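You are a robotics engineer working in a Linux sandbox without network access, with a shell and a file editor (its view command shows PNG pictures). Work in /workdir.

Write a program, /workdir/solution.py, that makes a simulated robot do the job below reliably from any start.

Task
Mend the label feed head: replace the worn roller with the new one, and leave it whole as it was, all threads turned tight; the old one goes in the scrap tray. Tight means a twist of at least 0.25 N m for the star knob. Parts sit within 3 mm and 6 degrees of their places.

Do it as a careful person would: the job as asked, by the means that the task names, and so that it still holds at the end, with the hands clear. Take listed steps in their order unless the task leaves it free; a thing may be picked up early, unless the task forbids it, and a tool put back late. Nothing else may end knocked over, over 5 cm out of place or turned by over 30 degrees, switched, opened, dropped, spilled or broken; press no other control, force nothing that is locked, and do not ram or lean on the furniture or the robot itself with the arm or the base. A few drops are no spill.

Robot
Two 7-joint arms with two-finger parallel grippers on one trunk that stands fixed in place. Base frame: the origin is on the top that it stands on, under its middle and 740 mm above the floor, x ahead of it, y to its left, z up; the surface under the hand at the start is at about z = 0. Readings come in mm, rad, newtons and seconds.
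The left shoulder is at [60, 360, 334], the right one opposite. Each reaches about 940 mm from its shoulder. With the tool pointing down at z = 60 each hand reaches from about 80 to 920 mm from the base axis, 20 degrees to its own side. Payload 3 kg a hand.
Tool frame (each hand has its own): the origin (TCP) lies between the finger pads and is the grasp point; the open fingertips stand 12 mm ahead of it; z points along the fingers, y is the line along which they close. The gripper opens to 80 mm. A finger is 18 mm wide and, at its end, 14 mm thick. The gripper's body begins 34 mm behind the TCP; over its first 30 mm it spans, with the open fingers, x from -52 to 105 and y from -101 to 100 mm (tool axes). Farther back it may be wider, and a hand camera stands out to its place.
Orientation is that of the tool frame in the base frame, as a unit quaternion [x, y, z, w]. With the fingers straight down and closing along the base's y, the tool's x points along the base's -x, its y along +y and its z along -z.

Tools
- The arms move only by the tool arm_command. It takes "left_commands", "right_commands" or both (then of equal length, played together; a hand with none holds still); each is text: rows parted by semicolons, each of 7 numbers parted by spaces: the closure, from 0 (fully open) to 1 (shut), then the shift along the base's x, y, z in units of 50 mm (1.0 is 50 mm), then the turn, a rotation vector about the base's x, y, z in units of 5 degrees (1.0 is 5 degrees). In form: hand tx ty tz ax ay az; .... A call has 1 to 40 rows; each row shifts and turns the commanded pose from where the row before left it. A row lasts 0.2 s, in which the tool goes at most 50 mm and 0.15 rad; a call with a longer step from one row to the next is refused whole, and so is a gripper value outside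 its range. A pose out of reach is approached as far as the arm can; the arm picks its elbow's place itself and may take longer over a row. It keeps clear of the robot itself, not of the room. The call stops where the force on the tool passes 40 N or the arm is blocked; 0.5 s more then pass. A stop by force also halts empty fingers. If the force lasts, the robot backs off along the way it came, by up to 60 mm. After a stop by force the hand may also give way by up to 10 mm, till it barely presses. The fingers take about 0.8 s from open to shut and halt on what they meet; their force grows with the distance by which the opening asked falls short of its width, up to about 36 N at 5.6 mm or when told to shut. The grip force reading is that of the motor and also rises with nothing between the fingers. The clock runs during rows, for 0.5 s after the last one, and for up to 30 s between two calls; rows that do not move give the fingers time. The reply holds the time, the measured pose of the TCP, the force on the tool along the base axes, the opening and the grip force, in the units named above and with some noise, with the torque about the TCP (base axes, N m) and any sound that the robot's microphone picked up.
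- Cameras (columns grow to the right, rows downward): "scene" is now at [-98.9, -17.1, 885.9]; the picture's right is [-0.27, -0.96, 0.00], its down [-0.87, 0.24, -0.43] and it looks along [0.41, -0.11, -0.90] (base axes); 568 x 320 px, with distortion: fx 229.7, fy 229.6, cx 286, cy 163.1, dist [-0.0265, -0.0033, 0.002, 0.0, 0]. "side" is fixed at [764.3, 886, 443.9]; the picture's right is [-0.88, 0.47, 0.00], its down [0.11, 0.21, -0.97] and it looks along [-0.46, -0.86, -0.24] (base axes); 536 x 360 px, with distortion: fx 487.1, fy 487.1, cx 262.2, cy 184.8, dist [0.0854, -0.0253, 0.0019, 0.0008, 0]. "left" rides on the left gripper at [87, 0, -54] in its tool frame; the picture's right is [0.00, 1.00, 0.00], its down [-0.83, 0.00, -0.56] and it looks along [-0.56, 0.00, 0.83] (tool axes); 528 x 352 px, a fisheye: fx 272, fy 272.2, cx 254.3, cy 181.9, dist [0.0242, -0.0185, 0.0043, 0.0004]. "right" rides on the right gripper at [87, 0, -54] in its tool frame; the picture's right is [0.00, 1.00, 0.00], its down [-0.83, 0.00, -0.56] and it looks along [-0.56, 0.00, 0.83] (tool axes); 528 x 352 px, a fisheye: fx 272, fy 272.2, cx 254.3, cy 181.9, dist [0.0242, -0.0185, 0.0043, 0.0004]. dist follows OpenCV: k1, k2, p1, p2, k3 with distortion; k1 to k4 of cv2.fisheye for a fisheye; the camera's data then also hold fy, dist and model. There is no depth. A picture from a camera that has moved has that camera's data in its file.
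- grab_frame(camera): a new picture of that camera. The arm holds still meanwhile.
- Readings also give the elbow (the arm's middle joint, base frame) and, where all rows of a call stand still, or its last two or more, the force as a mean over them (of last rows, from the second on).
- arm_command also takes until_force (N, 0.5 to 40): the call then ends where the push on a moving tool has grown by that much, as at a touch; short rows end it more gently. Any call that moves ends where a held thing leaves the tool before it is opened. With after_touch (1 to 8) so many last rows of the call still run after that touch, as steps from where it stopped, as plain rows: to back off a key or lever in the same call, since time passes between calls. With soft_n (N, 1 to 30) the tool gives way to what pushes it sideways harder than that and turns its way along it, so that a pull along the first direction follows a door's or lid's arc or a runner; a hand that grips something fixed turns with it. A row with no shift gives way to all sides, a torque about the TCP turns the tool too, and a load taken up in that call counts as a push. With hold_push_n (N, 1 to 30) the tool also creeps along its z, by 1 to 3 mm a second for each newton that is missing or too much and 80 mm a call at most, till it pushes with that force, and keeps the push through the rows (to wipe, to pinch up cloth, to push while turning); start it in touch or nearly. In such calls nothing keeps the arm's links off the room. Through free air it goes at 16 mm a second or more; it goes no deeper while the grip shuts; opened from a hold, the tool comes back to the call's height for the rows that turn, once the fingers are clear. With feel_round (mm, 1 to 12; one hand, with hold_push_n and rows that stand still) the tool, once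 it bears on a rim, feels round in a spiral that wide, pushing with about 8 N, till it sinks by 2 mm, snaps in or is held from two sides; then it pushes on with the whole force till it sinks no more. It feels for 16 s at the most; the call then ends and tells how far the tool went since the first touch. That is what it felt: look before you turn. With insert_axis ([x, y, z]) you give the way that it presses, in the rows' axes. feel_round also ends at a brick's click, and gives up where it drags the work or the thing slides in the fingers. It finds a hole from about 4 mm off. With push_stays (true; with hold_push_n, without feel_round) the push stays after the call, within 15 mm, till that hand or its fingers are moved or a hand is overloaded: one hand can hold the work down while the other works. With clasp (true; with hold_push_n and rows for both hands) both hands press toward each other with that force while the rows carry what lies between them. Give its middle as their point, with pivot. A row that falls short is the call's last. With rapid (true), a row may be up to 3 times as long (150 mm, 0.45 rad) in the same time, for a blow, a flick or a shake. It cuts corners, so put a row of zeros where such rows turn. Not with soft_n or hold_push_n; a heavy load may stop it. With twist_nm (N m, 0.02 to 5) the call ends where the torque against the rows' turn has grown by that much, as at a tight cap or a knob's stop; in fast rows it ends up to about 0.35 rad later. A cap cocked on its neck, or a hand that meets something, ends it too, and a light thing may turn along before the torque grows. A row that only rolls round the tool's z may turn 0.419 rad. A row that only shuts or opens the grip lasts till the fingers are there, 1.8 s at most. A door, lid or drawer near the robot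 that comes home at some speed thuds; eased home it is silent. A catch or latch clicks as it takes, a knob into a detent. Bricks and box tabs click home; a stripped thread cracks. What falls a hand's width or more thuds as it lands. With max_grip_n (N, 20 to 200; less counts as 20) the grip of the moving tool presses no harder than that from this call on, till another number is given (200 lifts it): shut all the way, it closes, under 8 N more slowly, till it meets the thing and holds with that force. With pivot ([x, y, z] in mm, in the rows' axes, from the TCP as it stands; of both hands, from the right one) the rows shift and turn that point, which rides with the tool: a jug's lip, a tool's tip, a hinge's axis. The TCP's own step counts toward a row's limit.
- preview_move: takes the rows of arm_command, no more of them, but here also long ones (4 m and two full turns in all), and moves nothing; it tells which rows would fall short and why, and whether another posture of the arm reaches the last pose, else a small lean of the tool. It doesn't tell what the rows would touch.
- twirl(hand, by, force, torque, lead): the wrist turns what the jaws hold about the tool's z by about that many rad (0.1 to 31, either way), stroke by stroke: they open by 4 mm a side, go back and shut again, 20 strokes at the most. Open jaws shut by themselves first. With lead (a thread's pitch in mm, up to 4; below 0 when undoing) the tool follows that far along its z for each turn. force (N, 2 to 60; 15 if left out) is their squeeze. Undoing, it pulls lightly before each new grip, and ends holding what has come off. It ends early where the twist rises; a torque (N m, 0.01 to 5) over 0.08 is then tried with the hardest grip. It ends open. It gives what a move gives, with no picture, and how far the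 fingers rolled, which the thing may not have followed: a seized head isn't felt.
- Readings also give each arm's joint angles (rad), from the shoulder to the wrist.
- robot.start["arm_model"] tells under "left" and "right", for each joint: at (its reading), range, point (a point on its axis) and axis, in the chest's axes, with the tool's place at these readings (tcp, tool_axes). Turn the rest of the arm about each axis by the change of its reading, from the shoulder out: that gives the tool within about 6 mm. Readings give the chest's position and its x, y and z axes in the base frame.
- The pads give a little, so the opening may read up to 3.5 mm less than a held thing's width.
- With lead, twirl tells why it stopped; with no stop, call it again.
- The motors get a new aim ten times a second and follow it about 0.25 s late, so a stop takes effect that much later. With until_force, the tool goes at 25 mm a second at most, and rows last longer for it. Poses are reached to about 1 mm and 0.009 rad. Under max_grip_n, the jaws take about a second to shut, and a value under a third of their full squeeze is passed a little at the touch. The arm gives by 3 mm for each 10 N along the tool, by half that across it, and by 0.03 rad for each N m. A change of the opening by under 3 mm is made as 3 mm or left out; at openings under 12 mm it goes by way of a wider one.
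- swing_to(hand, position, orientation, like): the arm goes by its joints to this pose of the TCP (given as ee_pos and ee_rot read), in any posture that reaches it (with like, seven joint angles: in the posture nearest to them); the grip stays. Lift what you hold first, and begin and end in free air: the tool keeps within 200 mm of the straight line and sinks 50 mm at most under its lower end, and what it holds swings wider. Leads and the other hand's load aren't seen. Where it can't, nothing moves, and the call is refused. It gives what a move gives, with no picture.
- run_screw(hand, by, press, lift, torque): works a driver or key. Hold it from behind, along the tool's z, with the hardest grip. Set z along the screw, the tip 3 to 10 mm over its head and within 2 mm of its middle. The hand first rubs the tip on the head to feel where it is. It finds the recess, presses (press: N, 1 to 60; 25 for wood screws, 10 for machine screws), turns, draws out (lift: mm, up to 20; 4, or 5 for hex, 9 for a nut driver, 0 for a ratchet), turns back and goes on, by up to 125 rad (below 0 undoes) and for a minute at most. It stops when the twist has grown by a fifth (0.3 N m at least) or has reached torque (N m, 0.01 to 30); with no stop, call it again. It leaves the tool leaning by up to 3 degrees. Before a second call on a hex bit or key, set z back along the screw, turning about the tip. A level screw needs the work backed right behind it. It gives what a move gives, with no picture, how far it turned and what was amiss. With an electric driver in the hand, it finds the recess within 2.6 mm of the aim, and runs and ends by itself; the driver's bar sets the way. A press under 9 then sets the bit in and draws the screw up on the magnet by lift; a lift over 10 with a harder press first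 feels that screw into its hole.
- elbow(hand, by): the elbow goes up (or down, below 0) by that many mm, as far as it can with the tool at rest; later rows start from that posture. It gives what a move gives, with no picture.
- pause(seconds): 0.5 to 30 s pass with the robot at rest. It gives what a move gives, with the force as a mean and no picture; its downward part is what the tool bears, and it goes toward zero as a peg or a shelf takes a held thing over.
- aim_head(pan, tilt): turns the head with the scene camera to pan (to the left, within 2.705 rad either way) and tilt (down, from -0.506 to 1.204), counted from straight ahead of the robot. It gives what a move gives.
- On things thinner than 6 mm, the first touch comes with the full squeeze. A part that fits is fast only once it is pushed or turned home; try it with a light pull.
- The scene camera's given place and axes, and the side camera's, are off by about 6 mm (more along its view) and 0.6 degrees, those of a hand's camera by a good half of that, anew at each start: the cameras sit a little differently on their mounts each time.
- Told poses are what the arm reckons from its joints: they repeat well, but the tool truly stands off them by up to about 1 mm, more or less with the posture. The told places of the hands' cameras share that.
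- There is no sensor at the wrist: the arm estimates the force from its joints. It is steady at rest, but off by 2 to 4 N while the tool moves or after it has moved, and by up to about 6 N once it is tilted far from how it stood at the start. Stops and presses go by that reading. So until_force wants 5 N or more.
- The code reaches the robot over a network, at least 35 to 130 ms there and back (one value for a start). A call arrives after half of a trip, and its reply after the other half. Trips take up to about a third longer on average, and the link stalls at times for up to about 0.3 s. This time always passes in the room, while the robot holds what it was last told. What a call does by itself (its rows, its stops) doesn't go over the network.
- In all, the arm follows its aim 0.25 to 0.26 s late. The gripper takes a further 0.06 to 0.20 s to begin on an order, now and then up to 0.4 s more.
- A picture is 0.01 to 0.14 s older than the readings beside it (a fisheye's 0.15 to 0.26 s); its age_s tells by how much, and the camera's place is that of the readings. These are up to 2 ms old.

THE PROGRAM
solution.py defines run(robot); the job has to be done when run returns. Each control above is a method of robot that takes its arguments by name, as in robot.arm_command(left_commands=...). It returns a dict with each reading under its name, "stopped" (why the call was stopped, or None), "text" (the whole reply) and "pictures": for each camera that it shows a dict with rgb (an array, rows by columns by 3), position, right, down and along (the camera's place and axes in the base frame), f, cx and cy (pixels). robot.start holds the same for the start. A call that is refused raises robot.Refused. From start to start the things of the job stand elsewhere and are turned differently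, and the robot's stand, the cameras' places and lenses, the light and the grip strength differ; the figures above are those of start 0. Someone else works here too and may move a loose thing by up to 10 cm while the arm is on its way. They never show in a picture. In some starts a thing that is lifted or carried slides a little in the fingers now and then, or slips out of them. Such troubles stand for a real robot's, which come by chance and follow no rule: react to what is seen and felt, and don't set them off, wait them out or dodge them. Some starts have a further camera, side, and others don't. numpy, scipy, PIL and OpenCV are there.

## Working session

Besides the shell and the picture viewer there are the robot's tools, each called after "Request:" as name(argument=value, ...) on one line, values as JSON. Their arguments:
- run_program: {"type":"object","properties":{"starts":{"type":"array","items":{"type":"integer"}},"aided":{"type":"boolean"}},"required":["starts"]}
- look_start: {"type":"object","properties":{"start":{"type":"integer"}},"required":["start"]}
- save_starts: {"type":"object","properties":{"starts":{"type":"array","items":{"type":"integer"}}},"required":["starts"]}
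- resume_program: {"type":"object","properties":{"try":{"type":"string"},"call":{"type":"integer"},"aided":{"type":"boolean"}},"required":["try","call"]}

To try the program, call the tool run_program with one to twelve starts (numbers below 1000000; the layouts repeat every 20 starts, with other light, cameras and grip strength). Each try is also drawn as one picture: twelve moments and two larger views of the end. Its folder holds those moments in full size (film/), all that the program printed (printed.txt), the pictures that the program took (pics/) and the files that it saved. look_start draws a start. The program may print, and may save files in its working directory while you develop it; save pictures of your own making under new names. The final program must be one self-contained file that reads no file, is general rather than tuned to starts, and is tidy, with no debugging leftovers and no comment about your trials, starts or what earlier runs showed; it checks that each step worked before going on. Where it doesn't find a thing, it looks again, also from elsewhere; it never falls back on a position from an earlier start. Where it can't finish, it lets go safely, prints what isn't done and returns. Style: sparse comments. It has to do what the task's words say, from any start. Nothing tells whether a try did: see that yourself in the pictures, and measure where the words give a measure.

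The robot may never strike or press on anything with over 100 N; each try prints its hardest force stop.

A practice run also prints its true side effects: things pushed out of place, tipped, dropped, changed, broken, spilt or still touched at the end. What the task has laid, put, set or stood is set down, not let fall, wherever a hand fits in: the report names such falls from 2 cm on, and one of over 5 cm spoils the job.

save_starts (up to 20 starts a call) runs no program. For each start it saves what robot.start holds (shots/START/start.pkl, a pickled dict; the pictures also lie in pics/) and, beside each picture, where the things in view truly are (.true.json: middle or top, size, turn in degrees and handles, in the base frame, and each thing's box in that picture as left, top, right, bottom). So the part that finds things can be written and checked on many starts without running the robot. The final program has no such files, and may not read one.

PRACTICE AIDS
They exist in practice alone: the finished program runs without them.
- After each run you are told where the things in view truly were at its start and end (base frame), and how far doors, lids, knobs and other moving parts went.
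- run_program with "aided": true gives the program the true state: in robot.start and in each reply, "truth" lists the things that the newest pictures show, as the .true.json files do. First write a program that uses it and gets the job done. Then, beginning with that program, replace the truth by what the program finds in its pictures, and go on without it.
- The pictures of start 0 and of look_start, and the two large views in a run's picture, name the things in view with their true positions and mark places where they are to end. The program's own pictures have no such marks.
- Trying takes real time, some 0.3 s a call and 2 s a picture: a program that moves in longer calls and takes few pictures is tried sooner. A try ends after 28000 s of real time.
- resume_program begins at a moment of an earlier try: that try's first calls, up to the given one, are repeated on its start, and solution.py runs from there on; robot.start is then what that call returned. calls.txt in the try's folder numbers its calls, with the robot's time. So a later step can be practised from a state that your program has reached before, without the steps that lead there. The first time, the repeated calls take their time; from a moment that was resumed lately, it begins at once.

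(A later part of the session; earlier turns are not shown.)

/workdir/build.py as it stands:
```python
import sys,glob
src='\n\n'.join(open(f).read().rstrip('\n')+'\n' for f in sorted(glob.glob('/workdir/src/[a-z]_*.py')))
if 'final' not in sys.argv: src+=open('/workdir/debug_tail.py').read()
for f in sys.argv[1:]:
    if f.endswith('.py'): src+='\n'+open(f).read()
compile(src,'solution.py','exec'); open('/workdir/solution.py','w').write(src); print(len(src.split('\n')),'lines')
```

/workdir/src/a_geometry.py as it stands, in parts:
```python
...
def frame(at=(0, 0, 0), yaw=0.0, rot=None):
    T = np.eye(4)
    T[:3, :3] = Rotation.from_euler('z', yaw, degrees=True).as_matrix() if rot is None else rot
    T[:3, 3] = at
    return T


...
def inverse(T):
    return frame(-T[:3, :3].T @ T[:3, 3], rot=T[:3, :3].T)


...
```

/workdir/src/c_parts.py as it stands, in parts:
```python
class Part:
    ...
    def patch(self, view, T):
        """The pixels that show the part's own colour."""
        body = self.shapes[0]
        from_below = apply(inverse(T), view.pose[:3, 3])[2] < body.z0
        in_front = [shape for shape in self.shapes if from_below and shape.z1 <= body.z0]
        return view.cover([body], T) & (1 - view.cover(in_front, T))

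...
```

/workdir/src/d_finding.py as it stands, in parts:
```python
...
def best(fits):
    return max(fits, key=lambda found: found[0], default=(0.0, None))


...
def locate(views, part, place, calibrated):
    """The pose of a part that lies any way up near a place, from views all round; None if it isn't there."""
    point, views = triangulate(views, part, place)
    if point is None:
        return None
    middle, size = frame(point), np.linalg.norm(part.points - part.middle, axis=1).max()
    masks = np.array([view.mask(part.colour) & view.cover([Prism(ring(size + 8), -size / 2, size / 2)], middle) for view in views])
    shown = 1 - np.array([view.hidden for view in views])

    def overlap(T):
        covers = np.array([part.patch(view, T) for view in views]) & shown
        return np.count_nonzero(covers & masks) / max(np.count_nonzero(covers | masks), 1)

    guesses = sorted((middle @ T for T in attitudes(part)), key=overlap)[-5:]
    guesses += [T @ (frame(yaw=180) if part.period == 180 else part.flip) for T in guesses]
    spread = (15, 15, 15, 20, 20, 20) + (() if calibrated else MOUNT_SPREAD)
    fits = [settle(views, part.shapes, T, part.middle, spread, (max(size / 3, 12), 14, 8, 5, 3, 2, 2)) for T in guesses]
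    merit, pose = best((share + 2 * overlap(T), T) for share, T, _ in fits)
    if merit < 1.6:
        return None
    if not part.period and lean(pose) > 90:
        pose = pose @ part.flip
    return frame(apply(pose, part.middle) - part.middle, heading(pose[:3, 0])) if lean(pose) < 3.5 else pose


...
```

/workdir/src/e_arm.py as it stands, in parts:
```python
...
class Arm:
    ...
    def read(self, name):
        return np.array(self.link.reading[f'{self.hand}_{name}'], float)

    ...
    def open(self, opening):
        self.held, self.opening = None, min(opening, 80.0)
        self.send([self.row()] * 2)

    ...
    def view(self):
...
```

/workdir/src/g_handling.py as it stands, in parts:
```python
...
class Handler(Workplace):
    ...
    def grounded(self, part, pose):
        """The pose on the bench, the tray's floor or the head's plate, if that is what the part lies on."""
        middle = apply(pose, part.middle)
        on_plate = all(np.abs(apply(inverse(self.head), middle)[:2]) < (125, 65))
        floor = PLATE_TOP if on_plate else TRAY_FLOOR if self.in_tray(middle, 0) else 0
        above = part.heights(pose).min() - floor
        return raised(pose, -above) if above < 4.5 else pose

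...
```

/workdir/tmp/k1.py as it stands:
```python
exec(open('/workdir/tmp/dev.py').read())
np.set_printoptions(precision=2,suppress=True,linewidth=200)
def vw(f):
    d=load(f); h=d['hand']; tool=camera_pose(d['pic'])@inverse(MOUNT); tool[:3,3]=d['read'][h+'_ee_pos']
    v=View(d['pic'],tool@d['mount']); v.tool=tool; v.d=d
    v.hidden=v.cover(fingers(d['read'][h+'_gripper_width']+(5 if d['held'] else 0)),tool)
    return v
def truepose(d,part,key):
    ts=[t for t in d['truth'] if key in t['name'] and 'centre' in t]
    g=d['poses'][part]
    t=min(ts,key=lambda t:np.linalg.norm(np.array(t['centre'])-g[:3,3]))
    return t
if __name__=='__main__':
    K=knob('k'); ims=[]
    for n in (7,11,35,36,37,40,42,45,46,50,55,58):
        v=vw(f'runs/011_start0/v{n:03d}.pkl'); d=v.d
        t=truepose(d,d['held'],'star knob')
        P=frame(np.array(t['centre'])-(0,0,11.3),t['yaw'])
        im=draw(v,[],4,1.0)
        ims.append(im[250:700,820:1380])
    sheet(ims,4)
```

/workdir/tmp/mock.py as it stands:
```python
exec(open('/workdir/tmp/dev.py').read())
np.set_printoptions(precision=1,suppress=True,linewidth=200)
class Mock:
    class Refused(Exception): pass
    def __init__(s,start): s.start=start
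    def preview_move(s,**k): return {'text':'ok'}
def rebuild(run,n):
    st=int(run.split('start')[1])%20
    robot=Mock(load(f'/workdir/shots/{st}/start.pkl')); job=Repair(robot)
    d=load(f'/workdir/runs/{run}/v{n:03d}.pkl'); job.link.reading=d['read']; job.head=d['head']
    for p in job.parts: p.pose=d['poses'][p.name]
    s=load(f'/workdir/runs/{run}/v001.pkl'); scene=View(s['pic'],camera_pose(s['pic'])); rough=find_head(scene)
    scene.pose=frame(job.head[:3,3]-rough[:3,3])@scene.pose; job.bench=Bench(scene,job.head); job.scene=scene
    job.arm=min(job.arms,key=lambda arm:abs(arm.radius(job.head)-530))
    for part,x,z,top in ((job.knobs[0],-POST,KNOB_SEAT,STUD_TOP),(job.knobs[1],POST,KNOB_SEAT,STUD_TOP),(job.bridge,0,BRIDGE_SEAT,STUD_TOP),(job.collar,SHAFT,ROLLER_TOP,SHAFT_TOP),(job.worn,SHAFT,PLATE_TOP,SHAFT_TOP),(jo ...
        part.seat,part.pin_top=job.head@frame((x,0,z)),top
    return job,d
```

```bash
cd /workdir && cat src/g_handling.py
```

```text
def turns(part):
    """The turns about its axis that leave a part the same to the fingers."""
    return [frame(yaw=yaw) for yaw in range(0, 360, part.period or 10)]


def grip_frames(part):
    """Frames at a part's core, with y along a line for the fingers to close on and z toward its top."""
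    frames = [part.pose @ T for T in turns(part)]
    if part.lies(part.pose):
        ends = [part.pose] + ([] if part.period else [part.pose @ part.flip])
        frames = [T @ frame(yaw=heading(T[2]) + yaw) for T in ends for yaw in (0, 180)]
    return [T @ frame(part.core * UP) for T in frames]


def makeshift_frames(part):
    """Frames for grips that only serve to get a part out of a tight place."""
    if part.period == 180:
        return [T @ frame((x, 0, 0)) for T in grip_frames(part) for x in (-85, -65, -40, 40, 65, 85)]
    return [frame(apply(part.pose, part.core * UP), yaw) for yaw in range(0, 360, 15)]


def hover(part, tool, top=None):
    """The tool above a grip, with the fingertips clear of the part."""
    return at_level(tool, (top or part.heights(part.pose).max()) + 28)


class Handler(Workplace):
    """Finds loose parts, picks them up and sets them down."""

    def look_down(self, arm, place, heights, twist):
        """A view from above a place or, if the arm can't get there, from nearer the middle of the bench."""
        looks = []
        for shift in (0, 70, 140):
            at = frame(place + shift * unit((400, 0, place[2]) - place))
            radius = np.clip(arm.radius(at), Arm.NEAR + 15, Arm.FAR - 25)
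            looks += [[arm.polar(arm.bearing(at), radius, place[2] + height, twist)] for height in heights]
        self.travel(arm, looks)
        return arm.view()

    def calibrate_on(self, arm, part):
        views = [self.look_down(arm, apply(part.pose, part.middle), (85, 140), twist) for twist in (-80, 80)]
        share, pose, correction = calibrate(views, part.shapes, part.pose)
        if share > 0.55:
            part.pose, arm.mount, arm.calibrated = pose, arm.mount @ correction, True

    def without_others(self, view, part):
        for other in self.parts:
            if other is not part and other.pose is not None and not (other is self.tray and part.colour != 'yellow'):
                view.hide(other.shapes, other.pose)
        if part.colour == 'dark':
            view.hide(HEAD_BODY, self.head)
            view.hide(TRUNK[:2], frame())
        return view

    def plausible(self, part, pose):
        others = [p.pose for p in self.parts if p is not part and p.pose is not None and p.colour == part.colour]
        return (all(apart(pose, other) > 20 for other in others) and apart(pose, self.head) < 600
                and min(arm.strain(pose) for arm in self.arms) < 290 and not self.bench.behind_leaflet(pose[:3, 3]))

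    def in_tray(self, point, margin):
        return self.tray.pose is not None and all(np.abs(apply(inverse(self.tray.pose), point)[:2]) + margin < (75, 60))

    def grounded(self, part, pose):
        """The pose on the bench, the tray's floor or the head's plate, if that is what the part lies on."""
        middle = apply(pose, part.middle)
        on_plate = all(np.abs(apply(inverse(self.head), middle)[:2]) < (125, 65))
        floor = PLATE_TOP if on_plate else TRAY_FLOOR if self.in_tray(middle, 0) else 0
        above = part.heights(pose).min() - floor
        return raised(pose, -above) if above < 4.5 else pose

    def sight(self, arm, part):
        """Checks a part's pose with the hand camera, and follows it if it was moved; loses it if it isn't seen."""
        view = arm.view()
        if arm.held:
            view.hide(arm.held.shapes, view.tool @ arm.hold)
        for guess in [part.pose] + (patches(view, part)[:4] if lean(part.pose) < 1 else []):
            flips = (0, 180) if part is self.bridge else (0,)
            share, pose = best(settle_flat(view, part, guess @ frame(yaw=flip), arm.calibrated) for flip in flips)
            if share > (0.6 if part.width and lean(pose) < 1 else 0.45) and self.plausible(part, pose):
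                part.pose = pose
                return True
        part.lose()
        return False

    def nearest_arm(self, place):
        strains = {arm: max(arm.strain(frame(place)), 230) + arm.parked - 40 * arm.calibrated for arm in self.arms}
        return min(self.arms, key=strains.get)

    def lookouts(self, place):
        """Views for a search: round the place, with the scene camera, then over the whole bench."""
        for twist in (-90, 90):
            yield self.look_down(self.nearest_arm(place), place * (1, 1, 0), (260, 200), twist)
        for pan in (0.0, 0.4, -0.4):
            yield self.overview(pan)
        for place in np.array([(380, y, 0) for y in (-350, 0, 350)], float):
            for twist in (-90, 90):
                yield self.look_down(self.nearest_arm(place), place, (330,), twist)

    def search(self, part):
        """Finds a part that has fallen or was moved, whichever way up it lies."""
        tried = []
        for view in self.lookouts(part.last_place):
            poses = [pose for pose in patches(self.without_others(view, part), part, (0.25, 3)) if self.plausible(part, pose)]
            poses = [pose for pose in poses if all(apart(pose, other) > 30 for other in tried)]
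            if poses:
                tried.append(min(poses, key=lambda pose: apart(pose, frame(part.last_place))))
                if self.examine(part, apply(tried[-1], part.middle)):
                    return
        raise Mishap(f'the {part.name} is not in sight')

    def examine(self, part, place):
        arm = self.nearest_arm(place)
        try:
            views = [self.look_down(arm, place, (130, 180, 230), twist) for twist in (110, 0, -110)]
        except Blocked:
            return False
        pose = locate([self.without_others(view, part) for view in views], part, place, arm.calibrated)
        if pose is not None:
            part.seated = part.seat is not None and apart(pose, part.seat) < 3 and lean(pose) < 1
            part.pose = part.seat if part.seated else self.grounded(part, pose)
        return pose is not None

    def grips(self, arm, part, frames, slants):
        """Tool poses for taking a part, the least slanting first."""
        boxes, floor = np.array(hand_boxes(arm.opening), float), part.heights(part.pose).min()
        for slant in slants:
            tools = []
            for T, way in product(frames, {slant, -slant}):
                tool = T @ nudge((0, 0, 0, 0, way, 0)) @ frame((part.grip - part.core) * UP) @ DOWN
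                short = max(floor + 0.9 - lowest(tool, boxes), 0)
                if short < 9 and lean(tool @ DOWN) < 55:
                    tools.append(raised(tool, short))
            yield from self.ranked(arm, tools, arm.opening, part, count=3, room=-5 if part.seated else 1.5)

    def approach(self, arm, part):
        """Brings the open hand above a part and returns the grip: the usual one if there is room, else any."""
        widest = part.width if part.period == 180 else 2 * np.linalg.norm(part.points - part.middle, axis=1).max()
        for opening, frames, slants in ((part.width + 26, grip_frames(part), [0]),
                                        (part.width + 14, grip_frames(part), range(0, 136, 15)),
                                        (widest + 10, makeshift_frames(part), range(0, 46, 15))):
            arm.open(opening)
            try:
                return self.travel(arm, ([hover(part, T), T] for T in self.grips(arm, part, frames, slants)))[1]
            except Blocked:
                continue
        raise Blocked(f'the {arm.hand} hand can not get at the {part.name}')

    def grasp(self, arm, part, tool):
        if arm.go(tool, step=4, until_force=10) and arm.pose[2, 3] > tool[2, 3] + 2.5:
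            self.bump(apply(arm.pose, [(0, side * (arm.opening / 2 + 12), 10) for side in (1, -1)]))
            arm.go(raised(arm.pose, 30))
            part.lose()
            raise Mishap(f'the fingers met something on their way to the {part.name}')
        arm.align(tool, 0.6)
        arm.shut(part)

    def pick(self, arm, part):
        for _ in range(5):
            if not arm.calibrated:
                self.calibrate_on(arm, part)
            tool = self.approach(arm, part)
            before = part.pose
            if not self.sight(arm, part):
                raise Mishap(f'the {part.name} is not where it was')
            axis, period = (2, 360) if part.lies(before) else (0, part.period)
            turned = wrap(heading(part.pose[:3, axis]) - heading(before[:3, axis]), period) if period else 0
            if apart(part.pose, before) < 6 and abs(turned) < 8:
                tool = frame(part.pose[:3, 3], turned) @ frame(-before[:3, 3]) @ tool
                arm.go(raised(hover(part, tool), -8))
                self.grasp(arm, part, tool)
                arm.go(raised(arm.pose, 25), step=12)
                return
        raise Mishap(f'the {part.name} could not be picked up')

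    def stance(self, arm):
        """The held part on the bench, as upright as the hand allows without touching the bench itself."""
        part, boxes = arm.held, np.array(hand_boxes(80), float)
        options = []
        for slant in range(-60, 61):
            T = nudge((0, 0, 0, 0, slant, 0)) @ DOWN @ arm.hold
            T = frame(yaw=-heading(T[:3, 0])) @ T
            T = frame((*-apply(T, part.middle)[:2], -part.heights(T).min())) @ T
            short = max(min(abs(slant) / 5, 4) - lowest(T @ inverse(arm.hold), boxes), 0)
            if short < 8:
                options.append((-lean(T) - 0.2 * abs(slant) - 0.3 * short, raised(T, short)))
        if not options:
            raise Mishap(f'the {part.name} can not be set down as it is held')
        return best(options)[1]

    def set_down(self, arm, part, goal):
        """Lowers the held part to the goal, which it is above, and lets go."""
        arm.measure_hold()
        arm.go(raised(goal @ inverse(arm.hold), 6), step=15)
        arm.lift(-8, 6)
        if part.pose[2, 3] > goal[2, 3] + 4.5:
            self.bump([part.pose[:3, 3]])
            arm.go(raised(arm.pose, 25))
            raise Mishap(f'something lies in the way of the {part.name}')
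        arm.open(max(part.width, arm.read('gripper_width')) + 22)
        part.pose = goal
        arm.go(hover(part, arm.pose), step=20)

    def lay_aside(self, arm, part, arms):
        arm.measure_hold()
        stance = self.stance(arm)
        choices, tried = [], []
        for spot in self.free_spots(part, arms)[:400]:
            if len(choices) < 6 and all(apart(spot, other) > 30 for other in tried):
                tried.append(spot)
                tools = [spot @ T @ stance @ inverse(arm.hold) for T in turns(part)]
                choices += [[raised(T, 30), T] for T in self.ranked(arm, tools, part.width + 26, count=1, room=15)]
        _, tool = self.travel(arm, choices)
        self.set_down(arm, part, tool @ arm.hold)
        if lean(stance) > 6:
            part.lose()
        else:
            part.pose = frame((*part.pose[:2, 3], 0), heading(part.pose[:3, 0]))
            self.sight(arm, part)
        if part.pose is None:
            self.search(part)
```

```bash
cd /workdir && cat src/h_job.py; cat tmp/drops.py; cat tmp/l3.py; cat debug_tail.py
```

```text
STROKE = 240
ATTEMPTS = 9


class Repair(Handler):
    arm = None

    def survey(self):
        for pan in (0.0, 0.5, -0.5):
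            scene = self.overview(pan)
            rough = find_head(scene)
            if rough is not None:
                break
        else:
            raise Mishap('the feed head is not in sight')
        self.head, self.bench = rough, Bench(scene, rough)
        self.arm = min(self.arms, key=lambda arm: arm.strain(rough))
        self.measure_head()
        correction = self.head[:3, 3] - rough[:3, 3]
        self.scene_error = self.scene_error + correction
        scene.pose = frame(correction) @ scene.pose
        self.bench = Bench(scene, self.head)
        for part in (self.new, self.tray):
            part.pose = next((pose for pose in patches(scene, part) if self.plausible(part, pose)), None)
            part.last_place = self.head[:3, 3]
        for part in (self.new, self.tray):
            if part.pose is None:
                self.search(part)

    def look_at_head(self, x, yaw):
        self.travel(self.arm, [[tool_pose(apply(self.head, (x, 0, z)), yaw)] for z in (195, 175, 230)])
        return self.arm.view()

    def look_across_head(self):
        easy = self.arm.easy_yaw(self.head)
        return self.look_at_head(0, easy + wrap(heading(self.head[:3, 1]) - easy, 180))

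    def measure_head(self):
        arm = self.arm
        views = [self.look_across_head()]
        head = find_head(views[0])
        if head is None:
            raise Mishap('the hand camera does not show the feed head')
        self.head = head
        views += [self.look_at_head(x, arm.easy_yaw(head) + twist * arm.side) for x, twist in ((-55, -125), (55, -5), (0, 115))]
        stars = [settle_flat(views[0], self.knobs[0], head @ frame((x, 0, KNOB_SEAT)), False)[1] for x in (-POST, POST)]
        stars = [self.knobs[0].shapes[0].placed(frame((x, 0, KNOB_SEAT), heading((inverse(head) @ star)[:3, 0])))
                 for x, star in zip((-POST, POST), stars)]
        fits = []
        for flip in (frame(), frame(yaw=180)):
            shapes = [shape.placed(flip @ frame(BRIDGE_SEAT * UP)) for shape in self.bridge.shapes]
            share, pose, correction = calibrate(views, HEAD_SCREWS + stars + shapes, head)
            fits.append((share, pose @ flip, correction))
        share, head, correction = best(fits)
        if share < 0.5:
            raise Mishap('the feed head could not be measured')
        self.head, arm.mount, arm.calibrated = head, arm.mount @ correction, True
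        for part, x, z, top in ((self.knobs[0], -POST, KNOB_SEAT, STUD_TOP), (self.knobs[1], POST, KNOB_SEAT, STUD_TOP),
                                (self.bridge, 0, BRIDGE_SEAT, STUD_TOP), (self.collar, SHAFT, ROLLER_TOP, SHAFT_TOP),
                                (self.worn, SHAFT, PLATE_TOP, SHAFT_TOP), (self.new, SHAFT, PLATE_TOP, SHAFT_TOP)):
            part.seat, part.pin_top = self.head @ frame((x, 0, z)), top
            if part is not self.new:
                part.pose, part.seated = part.seat, True

    def grip_knob(self, knob, twist):
        """Takes a knob that sits on its stud, with the wrist at about that twist."""
        arm = self.arm
        arm.open(knob.width + 18)
        tool = tool_pose(knob.pose[:3, 3] + knob.grip * UP, arm.easy_yaw(knob.seat) + twist)
        self.travel(arm, [[hover(knob, tool), tool]])
        share, pose = settle_flat(arm.view(), knob, knob.pose, False)
        if share < 0.55 or apart(pose, knob.seat) > 4:
            knob.lose()
            raise Mishap(f'the {knob.name} is not on its stud')
        knob.pose = frame((*knob.seat[:2, 3], max(pose[2, 3], KNOB_SEAT)), heading(pose[:3, 0]))
        tool = self.knob_grip(knob, twist)
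        arm.go(raised(hover(knob, tool), -10))
        self.grasp(arm, knob, tool)

    def knob_grip(self, knob, twist):
        yaw = self.arm.easy_yaw(knob.seat) + twist
        return tool_pose(knob.pose[:3, 3] + knob.grip * UP, yaw + wrap(heading(knob.pose[:3, 0]) - yaw, 60))

    def regrip(self, knob, twist):
        arm = self.arm
        knob.pose = frame((*knob.seat[:2, 3], knob.pose[2, 3]), heading(knob.pose[:3, 0]))
        tool = self.knob_grip(knob, twist)
        arm.open(knob.width + 18)
        arm.spin(arm.twist(tool) - arm.twist(arm.pose))
        arm.align(tool, 0.7)
        arm.shut(knob)

    def unscrew(self, knob):
        arm = self.arm
        self.grip_knob(knob, -STROKE / 2)
        for _ in range(20):
            height = knob.pose[2, 3] + PITCH * STROKE / 360
            arm.spin(STROKE, PITCH * STROKE / 360)
            if height > KNOB_SEAT + 7:
                before = arm.pose
                arm.go(raised(before, 3), step=1.5)
                if arm.pose[2, 3] > before[2, 3] + 2:
                    return
                arm.send([arm.row((0, 0, -3))])
            knob.pose = at_level(knob.pose, min(height, KNOB_SEAT + 8.5))
            self.regrip(knob, -STROKE / 2)
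        raise Unfinished(f'the {knob.name} does not come off')

    def pull_off(self, part):
        arm = self.arm
        if part in self.knobs:
            self.unscrew(part)
        else:
            arm.open(part.width + 14)
            tools = self.grips(arm, part, grip_frames(part), [0])
            _, tool = self.travel(arm, [[hover(part, T, part.pin_top), T] for T in tools])
            arm.align(hover(part, tool, part.pin_top), 0.6)
            self.grasp(arm, part, tool)
        part.seated = False
        if arm.lift(part.pin_top + 14 - part.pose[2, 3], 18):
            raise Mishap(f'the {part.name} sticks')

    def take(self, arm, part):
        """Gets a part into this hand, by way of the other one if need be."""
        other = self.other(arm)
        if arm.held is part:
            return
        if part.pose is None:
            self.search(part)
        beyond = other is self.arm if part.seated else arm.strain(part.pose) > max(other.strain(part.pose), 230)
        if other.held is part or beyond:
            self.take(other, part)
            self.lay_aside(other, part, self.arms)
        if part.seated:
            self.pull_off(part)
        else:
            self.pick(arm, part)

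    def take_well(self, arm, part):
        for _ in range(6):
            self.take(arm, part)
            arm.measure_hold()
            if not arm.awkward():
                return
            self.lay_aside(arm, part, [arm])
        raise Mishap(f'the {part.name} does not lie well in the fingers')

    def take_off(self, part):
        self.take(self.arm, part)
        self.lay_aside(self.arm, part, [self.arm])

    def tray_spots(self, arm):
        spots = [self.tray.pose @ frame((x, y, TRAY_FLOOR)) for x in (0, -20, 20, -40, 40) for y in (0, -24, 24)]
        spots = [spot for spot in spots if arm.strain(spot) < 235]
        return sorted(spots, key=lambda spot: apart(spot, self.tray.pose) + 0.9 * max(arm.strain(spot), 210))

    def scrap(self):
        if self.tray.pose is None:
            self.empty_hands()
            self.search(self.tray)
        arm = self.arm if self.tray_spots(self.arm) else self.other(self.arm)
        self.take_well(arm, self.worn)
        tools = [spot @ T @ inverse(arm.hold) for spot in self.tray_spots(arm)[:3] for T in turns(self.worn)]
        _, tool = self.travel(arm, [[raised(T, 75), T] for T in self.ranked(arm, tools, 60, self.tray)])
        goal = tool @ arm.hold
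        if not self.sight(arm, self.tray) or not self.in_tray(goal[:3, 3], 30):
            raise Mishap('the scrap tray is not where it was')
        self.set_down(arm, self.worn, goal)
        if not self.sight(arm, self.worn):
            self.search(self.worn)
        if not self.in_tray(apply(self.worn.pose, self.worn.middle), 10):
            raise Mishap('the worn roller is not in the tray')

    def put_on(self, part):
        """Slides the held part onto its pin, down to its seat or, a knob, to the start of the thread."""
        arm = self.arm
        self.take_well(arm, part)
        tools = [part.seat @ T @ inverse(arm.hold) for T in (turns(part) if part is not self.bridge else [frame()])]
        over = part.pin_top - part.seat[2, 3]
        _, tool = self.travel(arm, [[raised(T, over + 14), T] for T in self.ranked(arm, tools, part.width + 14)])
        goal = tool @ arm.hold
        home = STUD_TOP - 2.5 if part in self.knobs else part.seat[2, 3] + 1.8
        for offset in np.vstack([np.zeros((2, 2)), ring(1.2, n=6), ring(2.3, n=8)]):
            arm.measure_hold()
            tool = frame((*offset, 0)) @ goal @ inverse(arm.hold)
            arm.go(raised(tool, over + 4), step=10)
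            arm.align(raised(tool, over + 4))
            arm.lift(part.seat[2, 3] - 2.5 - part.pose[2, 3], 8)
            if home < part.pose[2, 3] < min(part.pin_top, SHAFT_TOP) - 4:
                arm.lift(part.seat[2, 3] - 2.5 - part.pose[2, 3], 14)
            if part.pose[2, 3] < home:
                return
            arm.lift(part.pin_top + 5 - part.pose[2, 3], 18)
        raise Mishap(f'the {part.name} does not go on')

    def put_back(self, part):
        self.put_on(part)
        self.arm.open(part.width + 14)
        part.pose, part.seated = part.seat, True
        self.arm.go(hover(part, self.arm.pose, part.pin_top), step=15)

    def screw_on(self, knob):
        arm = self.arm
        if knob.seated:
            self.grip_knob(knob, STROKE / 2)
        else:
            self.put_on(knob)
            knob.seated = True
            self.regrip(knob, STROKE / 2)
        for _ in range(20):
            height = knob.pose[2, 3] - PITCH * STROKE / 360
            stopped = arm.spin(-STROKE, -PITCH * STROKE / 360, twist_nm=0.35)
            knob.pose = at_level(knob.pose, height)
            if stopped or height < KNOB_SEAT - 1:
                arm.measure_hold()
            if stopped and knob.pose[2, 3] < KNOB_SEAT + 1.2:
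                break
            self.regrip(knob, STROKE / 2)
        else:
            raise Mishap(f'the {knob.name} does not run down')
        self.regrip(knob, 0)
        arm.held = None
        text = self.link.call('twirl', hand=arm.hand, by=3, force=30, lead=PITCH, torque=0.6)['text']
        arm.open(knob.width + 18)
        knob.pose = at_level(knob.pose, KNOB_SEAT)
        arm.go(hover(knob, arm.pose), step=15)
        if 'rose to the torque' not in text:
            raise Mishap(f'the {knob.name} is not tight yet')

    def inspect(self):
        view = self.look_across_head()
        for part in (*self.knobs, self.bridge):
            share, pose = settle_flat(view, part, part.seat, part is self.bridge)
            if share < 0.45 or np.linalg.norm(pose[:3, 3] - part.seat[:3, 3]) > 3:
                raise Unfinished(f'the {part.name} does not look seated')
            view.hide(part.shapes, pose)

    def steps(self):
        return [('find the feed head', self.survey),
                *((f'take off the {p.name}', lambda p=p: self.take_off(p)) for p in (*self.knobs, self.bridge, self.collar)),
                ('put the worn roller in the scrap tray', self.scrap),
                *((f'put on the {p.name}', lambda p=p: self.put_back(p)) for p in (self.new, self.collar, self.bridge)),
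                *((f'tighten the {p.name}', lambda p=p: self.screw_on(p)) for p in self.knobs),
                ('check the head', self.inspect)]

    def empty_hands(self):
        for arm in self.arms:
            if arm.held and arm.held.seated:
                arm.open(arm.held.width + 18)
            elif arm.held:
                self.lay_aside(arm, arm.held, [arm])

    def withdraw(self):
        self.empty_hands()
        for arm in self.arms:
            self.park(arm)

    def persist(self, step):
        """Runs a step till it works; after repeated trouble, it begins afresh with the arms withdrawn."""
        afresh = False
        for attempt in range(1, ATTEMPTS + 1):
            try:
                if afresh:
                    self.withdraw()
                return step()
            except (Mishap, self.link.robot.Refused) as mishap:
                print(f'Trying again: {mishap}.')
                afresh = attempt % 3 == 0 or isinstance(mishap, Blocked) and not any(arm.held for arm in self.arms)
        raise Unfinished('it went wrong too often')


def run(robot):
    repair = Repair(robot)
    steps = repair.steps()
    try:
        while steps:
            repair.persist(steps[0][1])
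            steps.pop(0)
        print('The feed head is mended.')
    except Unfinished as reason:
        print(f"Stopped, as {reason}. Not done: {'; '.join(name for name, _ in steps)}.")
    try:
        repair.persist(repair.withdraw)
    except Unfinished:
        print('The arms could not be withdrawn.')

# ---- practice harness: lets chosen parts fall on purpose, to exercise the recovery
_rng = None
_plan = {}
_travel0 = Repair.travel
def travel(self, arm, choices):
    global _rng
    if _rng is None:
        seed = int(abs(self.link.robot.start['pictures']['scene']['position'][0]) * 1000 + self.link.robot.start['pictures']['scene']['f'] * 100)
        _rng = np.random.default_rng(seed)
        for name in _rng.choice([p.name for p in self.parts if p.width], 3, replace=False):
            _plan[name] = 1 if 'roller' in name else int(_rng.integers(1, 3))
        _log('!! plan', _plan)
    part = arm.held
    if part is not None and part.name in _plan:
        _plan[part.name] -= 1
        if _plan[part.name] == 0:
            choices = list(choices)
            way = next((w for w in (self.route(arm, *c) for c in choices) if w), None)
            if way:
                path = arm.path(way, 20, 8)
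                k = int(len(path) * _rng.uniform(0.15, 0.8))
                arm.go(*path[1:k + 1])
                tilt = _rng.choice([0, 35, 50]) * _rng.choice([-1, 1])
                if part is self.bridge: tilt *= 0.3
                T = raised(arm.pose, 25 if tilt else 0) @ nudge((0, 0, 0, 0, tilt, 0))
                if gap(self.obstacles(arm), T, arm.boxes()) > 5 and lowest(T, arm.boxes()) > 10 and 'fall short' not in arm.preview(T):
                    arm.go(T)
                _log('!! dropping', part.name, _fmt(part.pose))
                held, arm.held = arm.held, None
                arm.opening = part.width + 12; arm.send([arm.row()] * 2)
                arm.opening = 0; arm.held = held; arm.send([arm.row()] * 4)
    return _travel0(self, arm, choices)
Repair.travel = travel
exec(open('/workdir/tmp/mock.py').read())
exec(open('/workdir/tmp/k1.py').read().split("if __name__")[0].split('\n',2)[2])
import time,re
from multiprocessing import Pool
cases=[]
for run in sorted(glob.glob(f'runs/{sys.argv[1]}_start*')):
    seen=set()
    for l in open(run+'/log.txt'):
        m=re.match(r'    locate (.*) v(\d+) near \[(.*?)\] -> (.*) \| true (.*?) err',l)
        if m and (m[1],m[5],m[4]=='None') not in seen:
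            seen.add((m[1],m[5],m[4]=='None')); cases.append((run[5:],m[1],int(m[2]),np.array(m[3].split(),float),m[5]))
def one(c):
    run,name,n,place,true=c
    job,d=rebuild(run,n); part=next(p for p in job.parts if p.name==name)
    views=[vw(f'runs/{run}/v{k:03d}.pkl') for k in (n-2,n-1,n)]
    cal=not np.allclose(d['mount'],MOUNT)
    global best
    _b=best; got=[]
    def best(f):
        r=_b(f); got.append(r[0]); return r
    t=time.time(); T=locate([job.without_others(v,part) for v in views],part,place,cal); best=_b
    if T is not None: T=job.grounded(part,T)
    return f"{run[-2:]} v{n} {name[:8]} cal={int(cal)} m={got[-1] if got else 0:.2f} {None if T is None else (apply(T,part.middle).round(1).tolist(),round(lean(T)))} true {true} {time.time()-t:.1f}s"
with Pool(4) as p:
    for r in p.map(one,cases): print(r)


# ---- debug hooks (dev build only)
import pickle as _pk, time as _tm, traceback as _tb
np.set_printoptions(precision=1, suppress=True, linewidth=200)
_LOG = open('log.txt', 'w'); _N = [0]; _CALLS = [0]; _STATE = {}
def _log(*a):
    print(*a, file=_LOG, flush=True)
def _fmt(T):
    return 'None' if T is None else f'{T[:3,3]} y{heading(T[:3,0]):.1f} l{lean(T):.1f}'
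def _t():
    return _STATE['job'].link.reading.get('time_s')
_call = Link.call
def call(self, control, **kw):
    r = _call(self, control, **kw)
    ex = [l for l in r['text'].split('\n') if 'stops so far' not in l and not l.startswith(('left_', 'right_', 'chest', 'head pan', 'time_s')) and 'joints allow' not in l and 'stops so far' not in l and l.strip()]
    h = kw.get('hand') or ('right' if 'right_commands' in kw else 'left')
    n = len(kw.get(h + '_commands', '').split(';'))
    _log(f"      t={r['time_s']} {control[:5]} {h[0]} n={n} {({k: v for k, v in kw.items() if 'commands' not in k and k not in ('hand', 'like', 'position', 'orientation')}) or ''} p={r[h+'_ee_pos']} w={r[h+'_gripper_width']} F={r[h+'_wrist_force']} Mz={r[h+'_moment'][2]}", [e.replace('the force on the tool ','').replace('(left hand)','').replace('(right hand)','').split(';')[0][:90] for e in ex] or '')
    return r
Link.call = call
_pic = Link.picture
def picture(self, camera):
    r = self.robot.grab_frame(camera=camera); p = r['pictures'][camera]; _N[0] += 1
    arm = {a.hand: a for a in _STATE['job'].arms}.get(camera)
    _STATE['truth'] = r.get('truth') or []
    _pk.dump(dict(pic=p, hand=camera, truth=r.get('truth'), read={k: v for k, v in self.reading.items() if k != 'pictures'},
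                  mount=arm and arm.mount, held=arm and arm.held and arm.held.name, hold=arm and arm.hold,
                  poses={q.name: q.pose for q in _STATE['job'].parts}, head=_STATE['job'].head), open(f'v{_N[0]:03d}.pkl', 'wb'))
    return p
Link.picture = picture
def _true(part):
    key = {'first': 'star knob', 'second': 'star knob'}.get(part.name.split()[0], part.name)
    ts = [t for t in _STATE.get('truth', []) if key in t['name'] and 'centre' in t]
    if part.pose is None or not ts: return ''
    c = apply(part.pose, part.middle); t = min(ts, key=lambda t: np.linalg.norm(c - t['centre']))
    return f"| true {t['centre']} y{t['yaw']} l{t['tilt']} err {c - t['centre']}"
def _wrap(cls, name, after=None):
    f = getattr(cls, name)
    def g(self, *a, **k):
        tag = ' '.join(str(getattr(x, 'name', getattr(x, 'hand', ''))) for x in a)
        if not after: _log(f'  > {name} {tag} t={_t()}')
        r = f(self, *a, **k)
        if after: _log(f'    {name} {tag} v{_N[0]:03d}', after(self, r, *a))
        return r
    setattr(cls, name, g)
for _n in ('survey', 'take_off', 'scrap', 'put_back', 'screw_on', 'inspect', 'pick', 'set_down', 'lay_aside', 'pull_off', 'put_on', 'search', 'withdraw'):
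    _wrap(Repair, _n)
_wrap(Arm, 'measure_hold', lambda s, r: f"{r} hold {_fmt(DOWN @ s.hold @ frame(s.held.grip * UP))} at {_fmt(s.held.pose)} {_true(s.held)}")
_wrap(Repair, 'sight', lambda s, r, arm, part: f'{r} {_fmt(part.pose)} {_true(part)}')
_locate = locate
def locate(views, part, place, c):
    r = _locate(views, part, place, c); old = part.pose; part.pose = r if r is not None else frame(place); t = _true(part); part.pose = old
    _log(f'    locate {part.name} v{_N[0]:03d} near {place} -> {_fmt(r)} {t}'); return r
_wrap(Repair, 'stance', lambda s, r, *a: _fmt(r))
_calibrate = calibrate
def calibrate(*a):
    r = _calibrate(*a); _log(f'    calibrate q={r[0]:.2f} {_fmt(r[1])} mount {r[2][:3,3]}'); return r
_wrap(Repair, 'travel', lambda s, r, arm, *a: f'-> {r[0][:3,3]} yaw {arm.angles(r[0])} twist {arm.twist(r[0]):.0f}')
_preview = Arm.preview
def preview(self, *poses):
    t = _preview(self, *poses)
    if 'fall short' in t: _log('    preview fails', ' '.join(str(p[:3, 3].round()) for p in poses), self.angles(poses[-1]).round(), t[t.find('(row'):].replace('no clear posture reaches the last pose from here', 'NCP').replace('another posture of the arm reaches the last pose', 'OTHER')[:130])
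    return t
Arm.preview = preview
_fit = fit
def fit(*a, **k):
    v, q = _fit(*a, **k); _STATE.setdefault('q', []).append(round(float(q), 2)); return v, q
_l0 = _log
def _log(*a):
    q = _STATE.pop('q', None)
    _l0(*a, *(['q', q if len(q) < 8 else (q[0], max(q), len(q))] if q else []))
_init = Repair.__init__
def init(self, robot):
    _STATE['job'] = self; _init(self, robot)
Repair.__init__ = init
_run, _print = run, print
def run(robot):
    global print
    def print(*a, **k):
        if 'file' in k or not str(a[0]).startswith('Trying'): _print(*[str(x)[:1500 if 'file' in k or 'Error' in str(x) else 110] for x in a], **k)
        if 'file' not in k: _print('!!', *a, file=_LOG, flush=True)
    t0 = _tm.time()
    try: _run(robot)
    except Exception: print(_tb.format_exc()[-1500:])
    print('robot time', _t(), 'real', round(_tm.time() - t0), 'pictures', _N[0])
```

```bash
cd /workdir && python - <<'E'
import re
p='src/d_finding.py'; s=open(p).read()
s=s.replace("""    def overlap(T):
        covers = np.array([part.patch(view, T) for view in views]) & shown
""","""    def overlap(T, correction=frame()):
        covers = np.array([part.patch(view, view.pose @ inverse(view.pose @ correction) @ T) for view in views]) & shown
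""")
s=s.replace("best((share + 2 * overlap(T), T) for share, T, _ in fits)","best((share + 2 * overlap(T, correction), T) for share, T, correction in fits)")
open(p,'w').write(s)
E
python build.py && cat tmp/mock.py | head -40 && timeout 550 python tmp/l3.py 016 | cut -c1-150
```

```text
1485 lines
exec(open('/workdir/tmp/dev.py').read())
np.set_printoptions(precision=1,suppress=True,linewidth=200)
class Mock:
    class Refused(Exception): pass
    def __init__(s,start): s.start=start
    def preview_move(s,**k): return {'text':'ok'}
def rebuild(run,n):
    st=int(run.split('start')[1])%20
    robot=Mock(load(f'/workdir/shots/{st}/start.pkl')); job=Repair(robot)
    d=load(f'/workdir/runs/{run}/v{n:03d}.pkl'); job.link.reading=d['read']; job.head=d['head']
    for p in job.parts: p.pose=d['poses'][p.name]
    s=load(f'/workdir/runs/{run}/v001.pkl'); scene=View(s['pic'],camera_pose(s['pic'])); rough=find_head(scene)
    scene.pose=frame(job.head[:3,3]-rough[:3,3])@scene.pose; job.bench=Bench(scene,job.head); job.scene=scene
    job.arm=min(job.arms,key=lambda arm:abs(arm.radius(job.head)-530))
    for part,x,z,top in ((job.knobs[0],-POST,KNOB_SEAT,STUD_TOP),(job.knobs[1],POST,KNOB_SEAT,STUD_TOP),(job.bridge,0,BRIDGE_SEAT,STUD_TOP),(job.collar,SHAFT,ROLLER_TOP,SHAFT_TOP),(job.worn,SHAFT,PLATE_TOP,SHAFT_TOP),(job.new,SHAFT,PLATE_TOP,SHAFT_TOP)):
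        part.seat,part.pin_top=job.head@frame((x,0,z)),top
    return job,d
41 v11 first st cal=1 m=2.83 ([419.2, -118.4, 11.3], 0) true [419.0, -118.0, 12.0] y-150.0 l0 9.6s
41 v24 bridge cal=1 m=2.66 ([361.1, -118.0, 4.0], 0) true [361.0, -118.0, 4.0] y-87.0 l180 10.4s
42 v11 first st cal=0 m=2.85 ([156.5, 324.8, 14.0], 53) true [156.0, 324.0, 14.0] y-133.0 l54 10.7s
44 v21 collar cal=1 m=2.64 ([280.1, -45.0, 6.0], 0) true [280.0, -45.0, 6.0] y-102.0 l0 3.2s
45 v18 bridge cal=1 m=2.71 ([408.2, -113.9, 4.0], 0) true [409.0, -114.0, 4.0] y-98.0 l0 11.7s
47 v15 second s cal=1 m=2.89 ([180.1, -40.5, 11.3], 0) true [180.0, -40.0, 12.0] y-149.0 l0 8.8s
47 v30 worn rol cal=1 m=2.37 ([333.1, -46.3, 57.0], 0) true [333.0, -46.0, 54.0] y-131.0 l0 6.0s
47 v42 new roll cal=0 m=2.84 ([353.7, 394.7, 20.2], 90) true [354.0, 395.0, 20.0] y-141.0 l90 6.4s
48 v11 first st cal=1 m=2.55 ([406.9, 156.4, 16.7], 90) true [407.0, 156.0, 16.0] y49.0 l90 6.9s
48 v18 first st cal=0 m=2.55 ([42.3, -246.2, 11.4], 180) true [43.0, -246.0, 12.0] y-98.0 l180 8.6s
49 v15 second s cal=1 m=2.63 ([378.4, -232.9, 16.7], 90) true [378.0, -233.0, 16.0] y88.0 l90 7.0s
49 v22 second s cal=1 m=2.54 ([440.8, -299.3, 11.4], 180) true [441.0, -299.0, 12.0] y89.0 l180 8.2s
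49 v27 bridge cal=1 m=2.55 ([309.7, -74.7, 39.6], 6) true [310.0, -74.0, 40.0] y-67.0 l6 11.3s
49 v32 bridge cal=1 m=2.55 ([309.8, -74.5, 39.6], 6) true [310.0, -74.0, 40.0] y-67.0 l6 10.5s
51 v15 second s cal=1 m=2.45 ([288.1, -194.8, 40.3], 180) true [288.0, -195.0, 38.0] y-70.0 l180 5.8s
56 v11 first st cal=0 m=2.54 ([128.1, 209.6, 18.8], 180) true [129.0, 209.0, 12.0] y-42.0 l180 7.7s
57 v11 first st cal=1 m=2.55 ([397.4, 158.8, 11.4], 180) true [398.0, 159.0, 12.0] y-37.0 l180 9.0s
57 v21 first st cal=0 m=2.53 ([398.3, 158.9, 11.4], 180) true [398.0, 159.0, 12.0] y-37.0 l180 5.1s
58 v24 worn rol cal=1 m=0.90 None true [390.0, 32.0, 28.0] y-100.0 l0 3.7s
58 v28 worn rol cal=1 m=2.08 ([389.6, 32.1, 28.0], 0) true [390.0, 32.0, 28.0] y-100.0 l0 3.9s
58 v40 new roll cal=1 m=2.57 ([162.6, 212.6, 28.0], 0) true [163.0, 212.0, 28.0] y36.0 l180 3.8s
58 v49 collar cal=1 m=2.86 ([450.6, 233.2, 6.0], 0) true [451.0, 233.0, 6.0] y-100.0 l180 2.1s
```

```bash
cd /workdir && python - <<'E'
p='src/g_handling.py'; s=open(p).read()
s=s.replace('def grounded(self, part, pose):','def grounded(self, part, pose, within):')
s=s.replace('if above < 4.5 else pose','if above < within else pose')
s=s.replace("self.grounded(part, pose)\n","self.grounded(part, pose, 4.5 if arm.calibrated else 9)\n")
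open(p,'w').write(s)
p='tmp/l3.py'; s=open(p).read(); s=s.replace('job.grounded(part,T)','job.grounded(part,T,4.5 if cal else 9)'); open(p,'w').write(s)
p='tmp/drops.py'; s=open(p).read()
s=s.replace("if p.width], 3,","if p.width], 2,").replace("[0, 35, 50]","[0, 0, 0, 30]")
open(p,'w').write(s)
E
python build.py tmp/drops.py && python -m pyflakes solution.py 2>&1 | head; python -c "import ast;ast.parse(open('solution.py').read())"
```

```text
1520 lines
python3.13: No module named pyflakes
```

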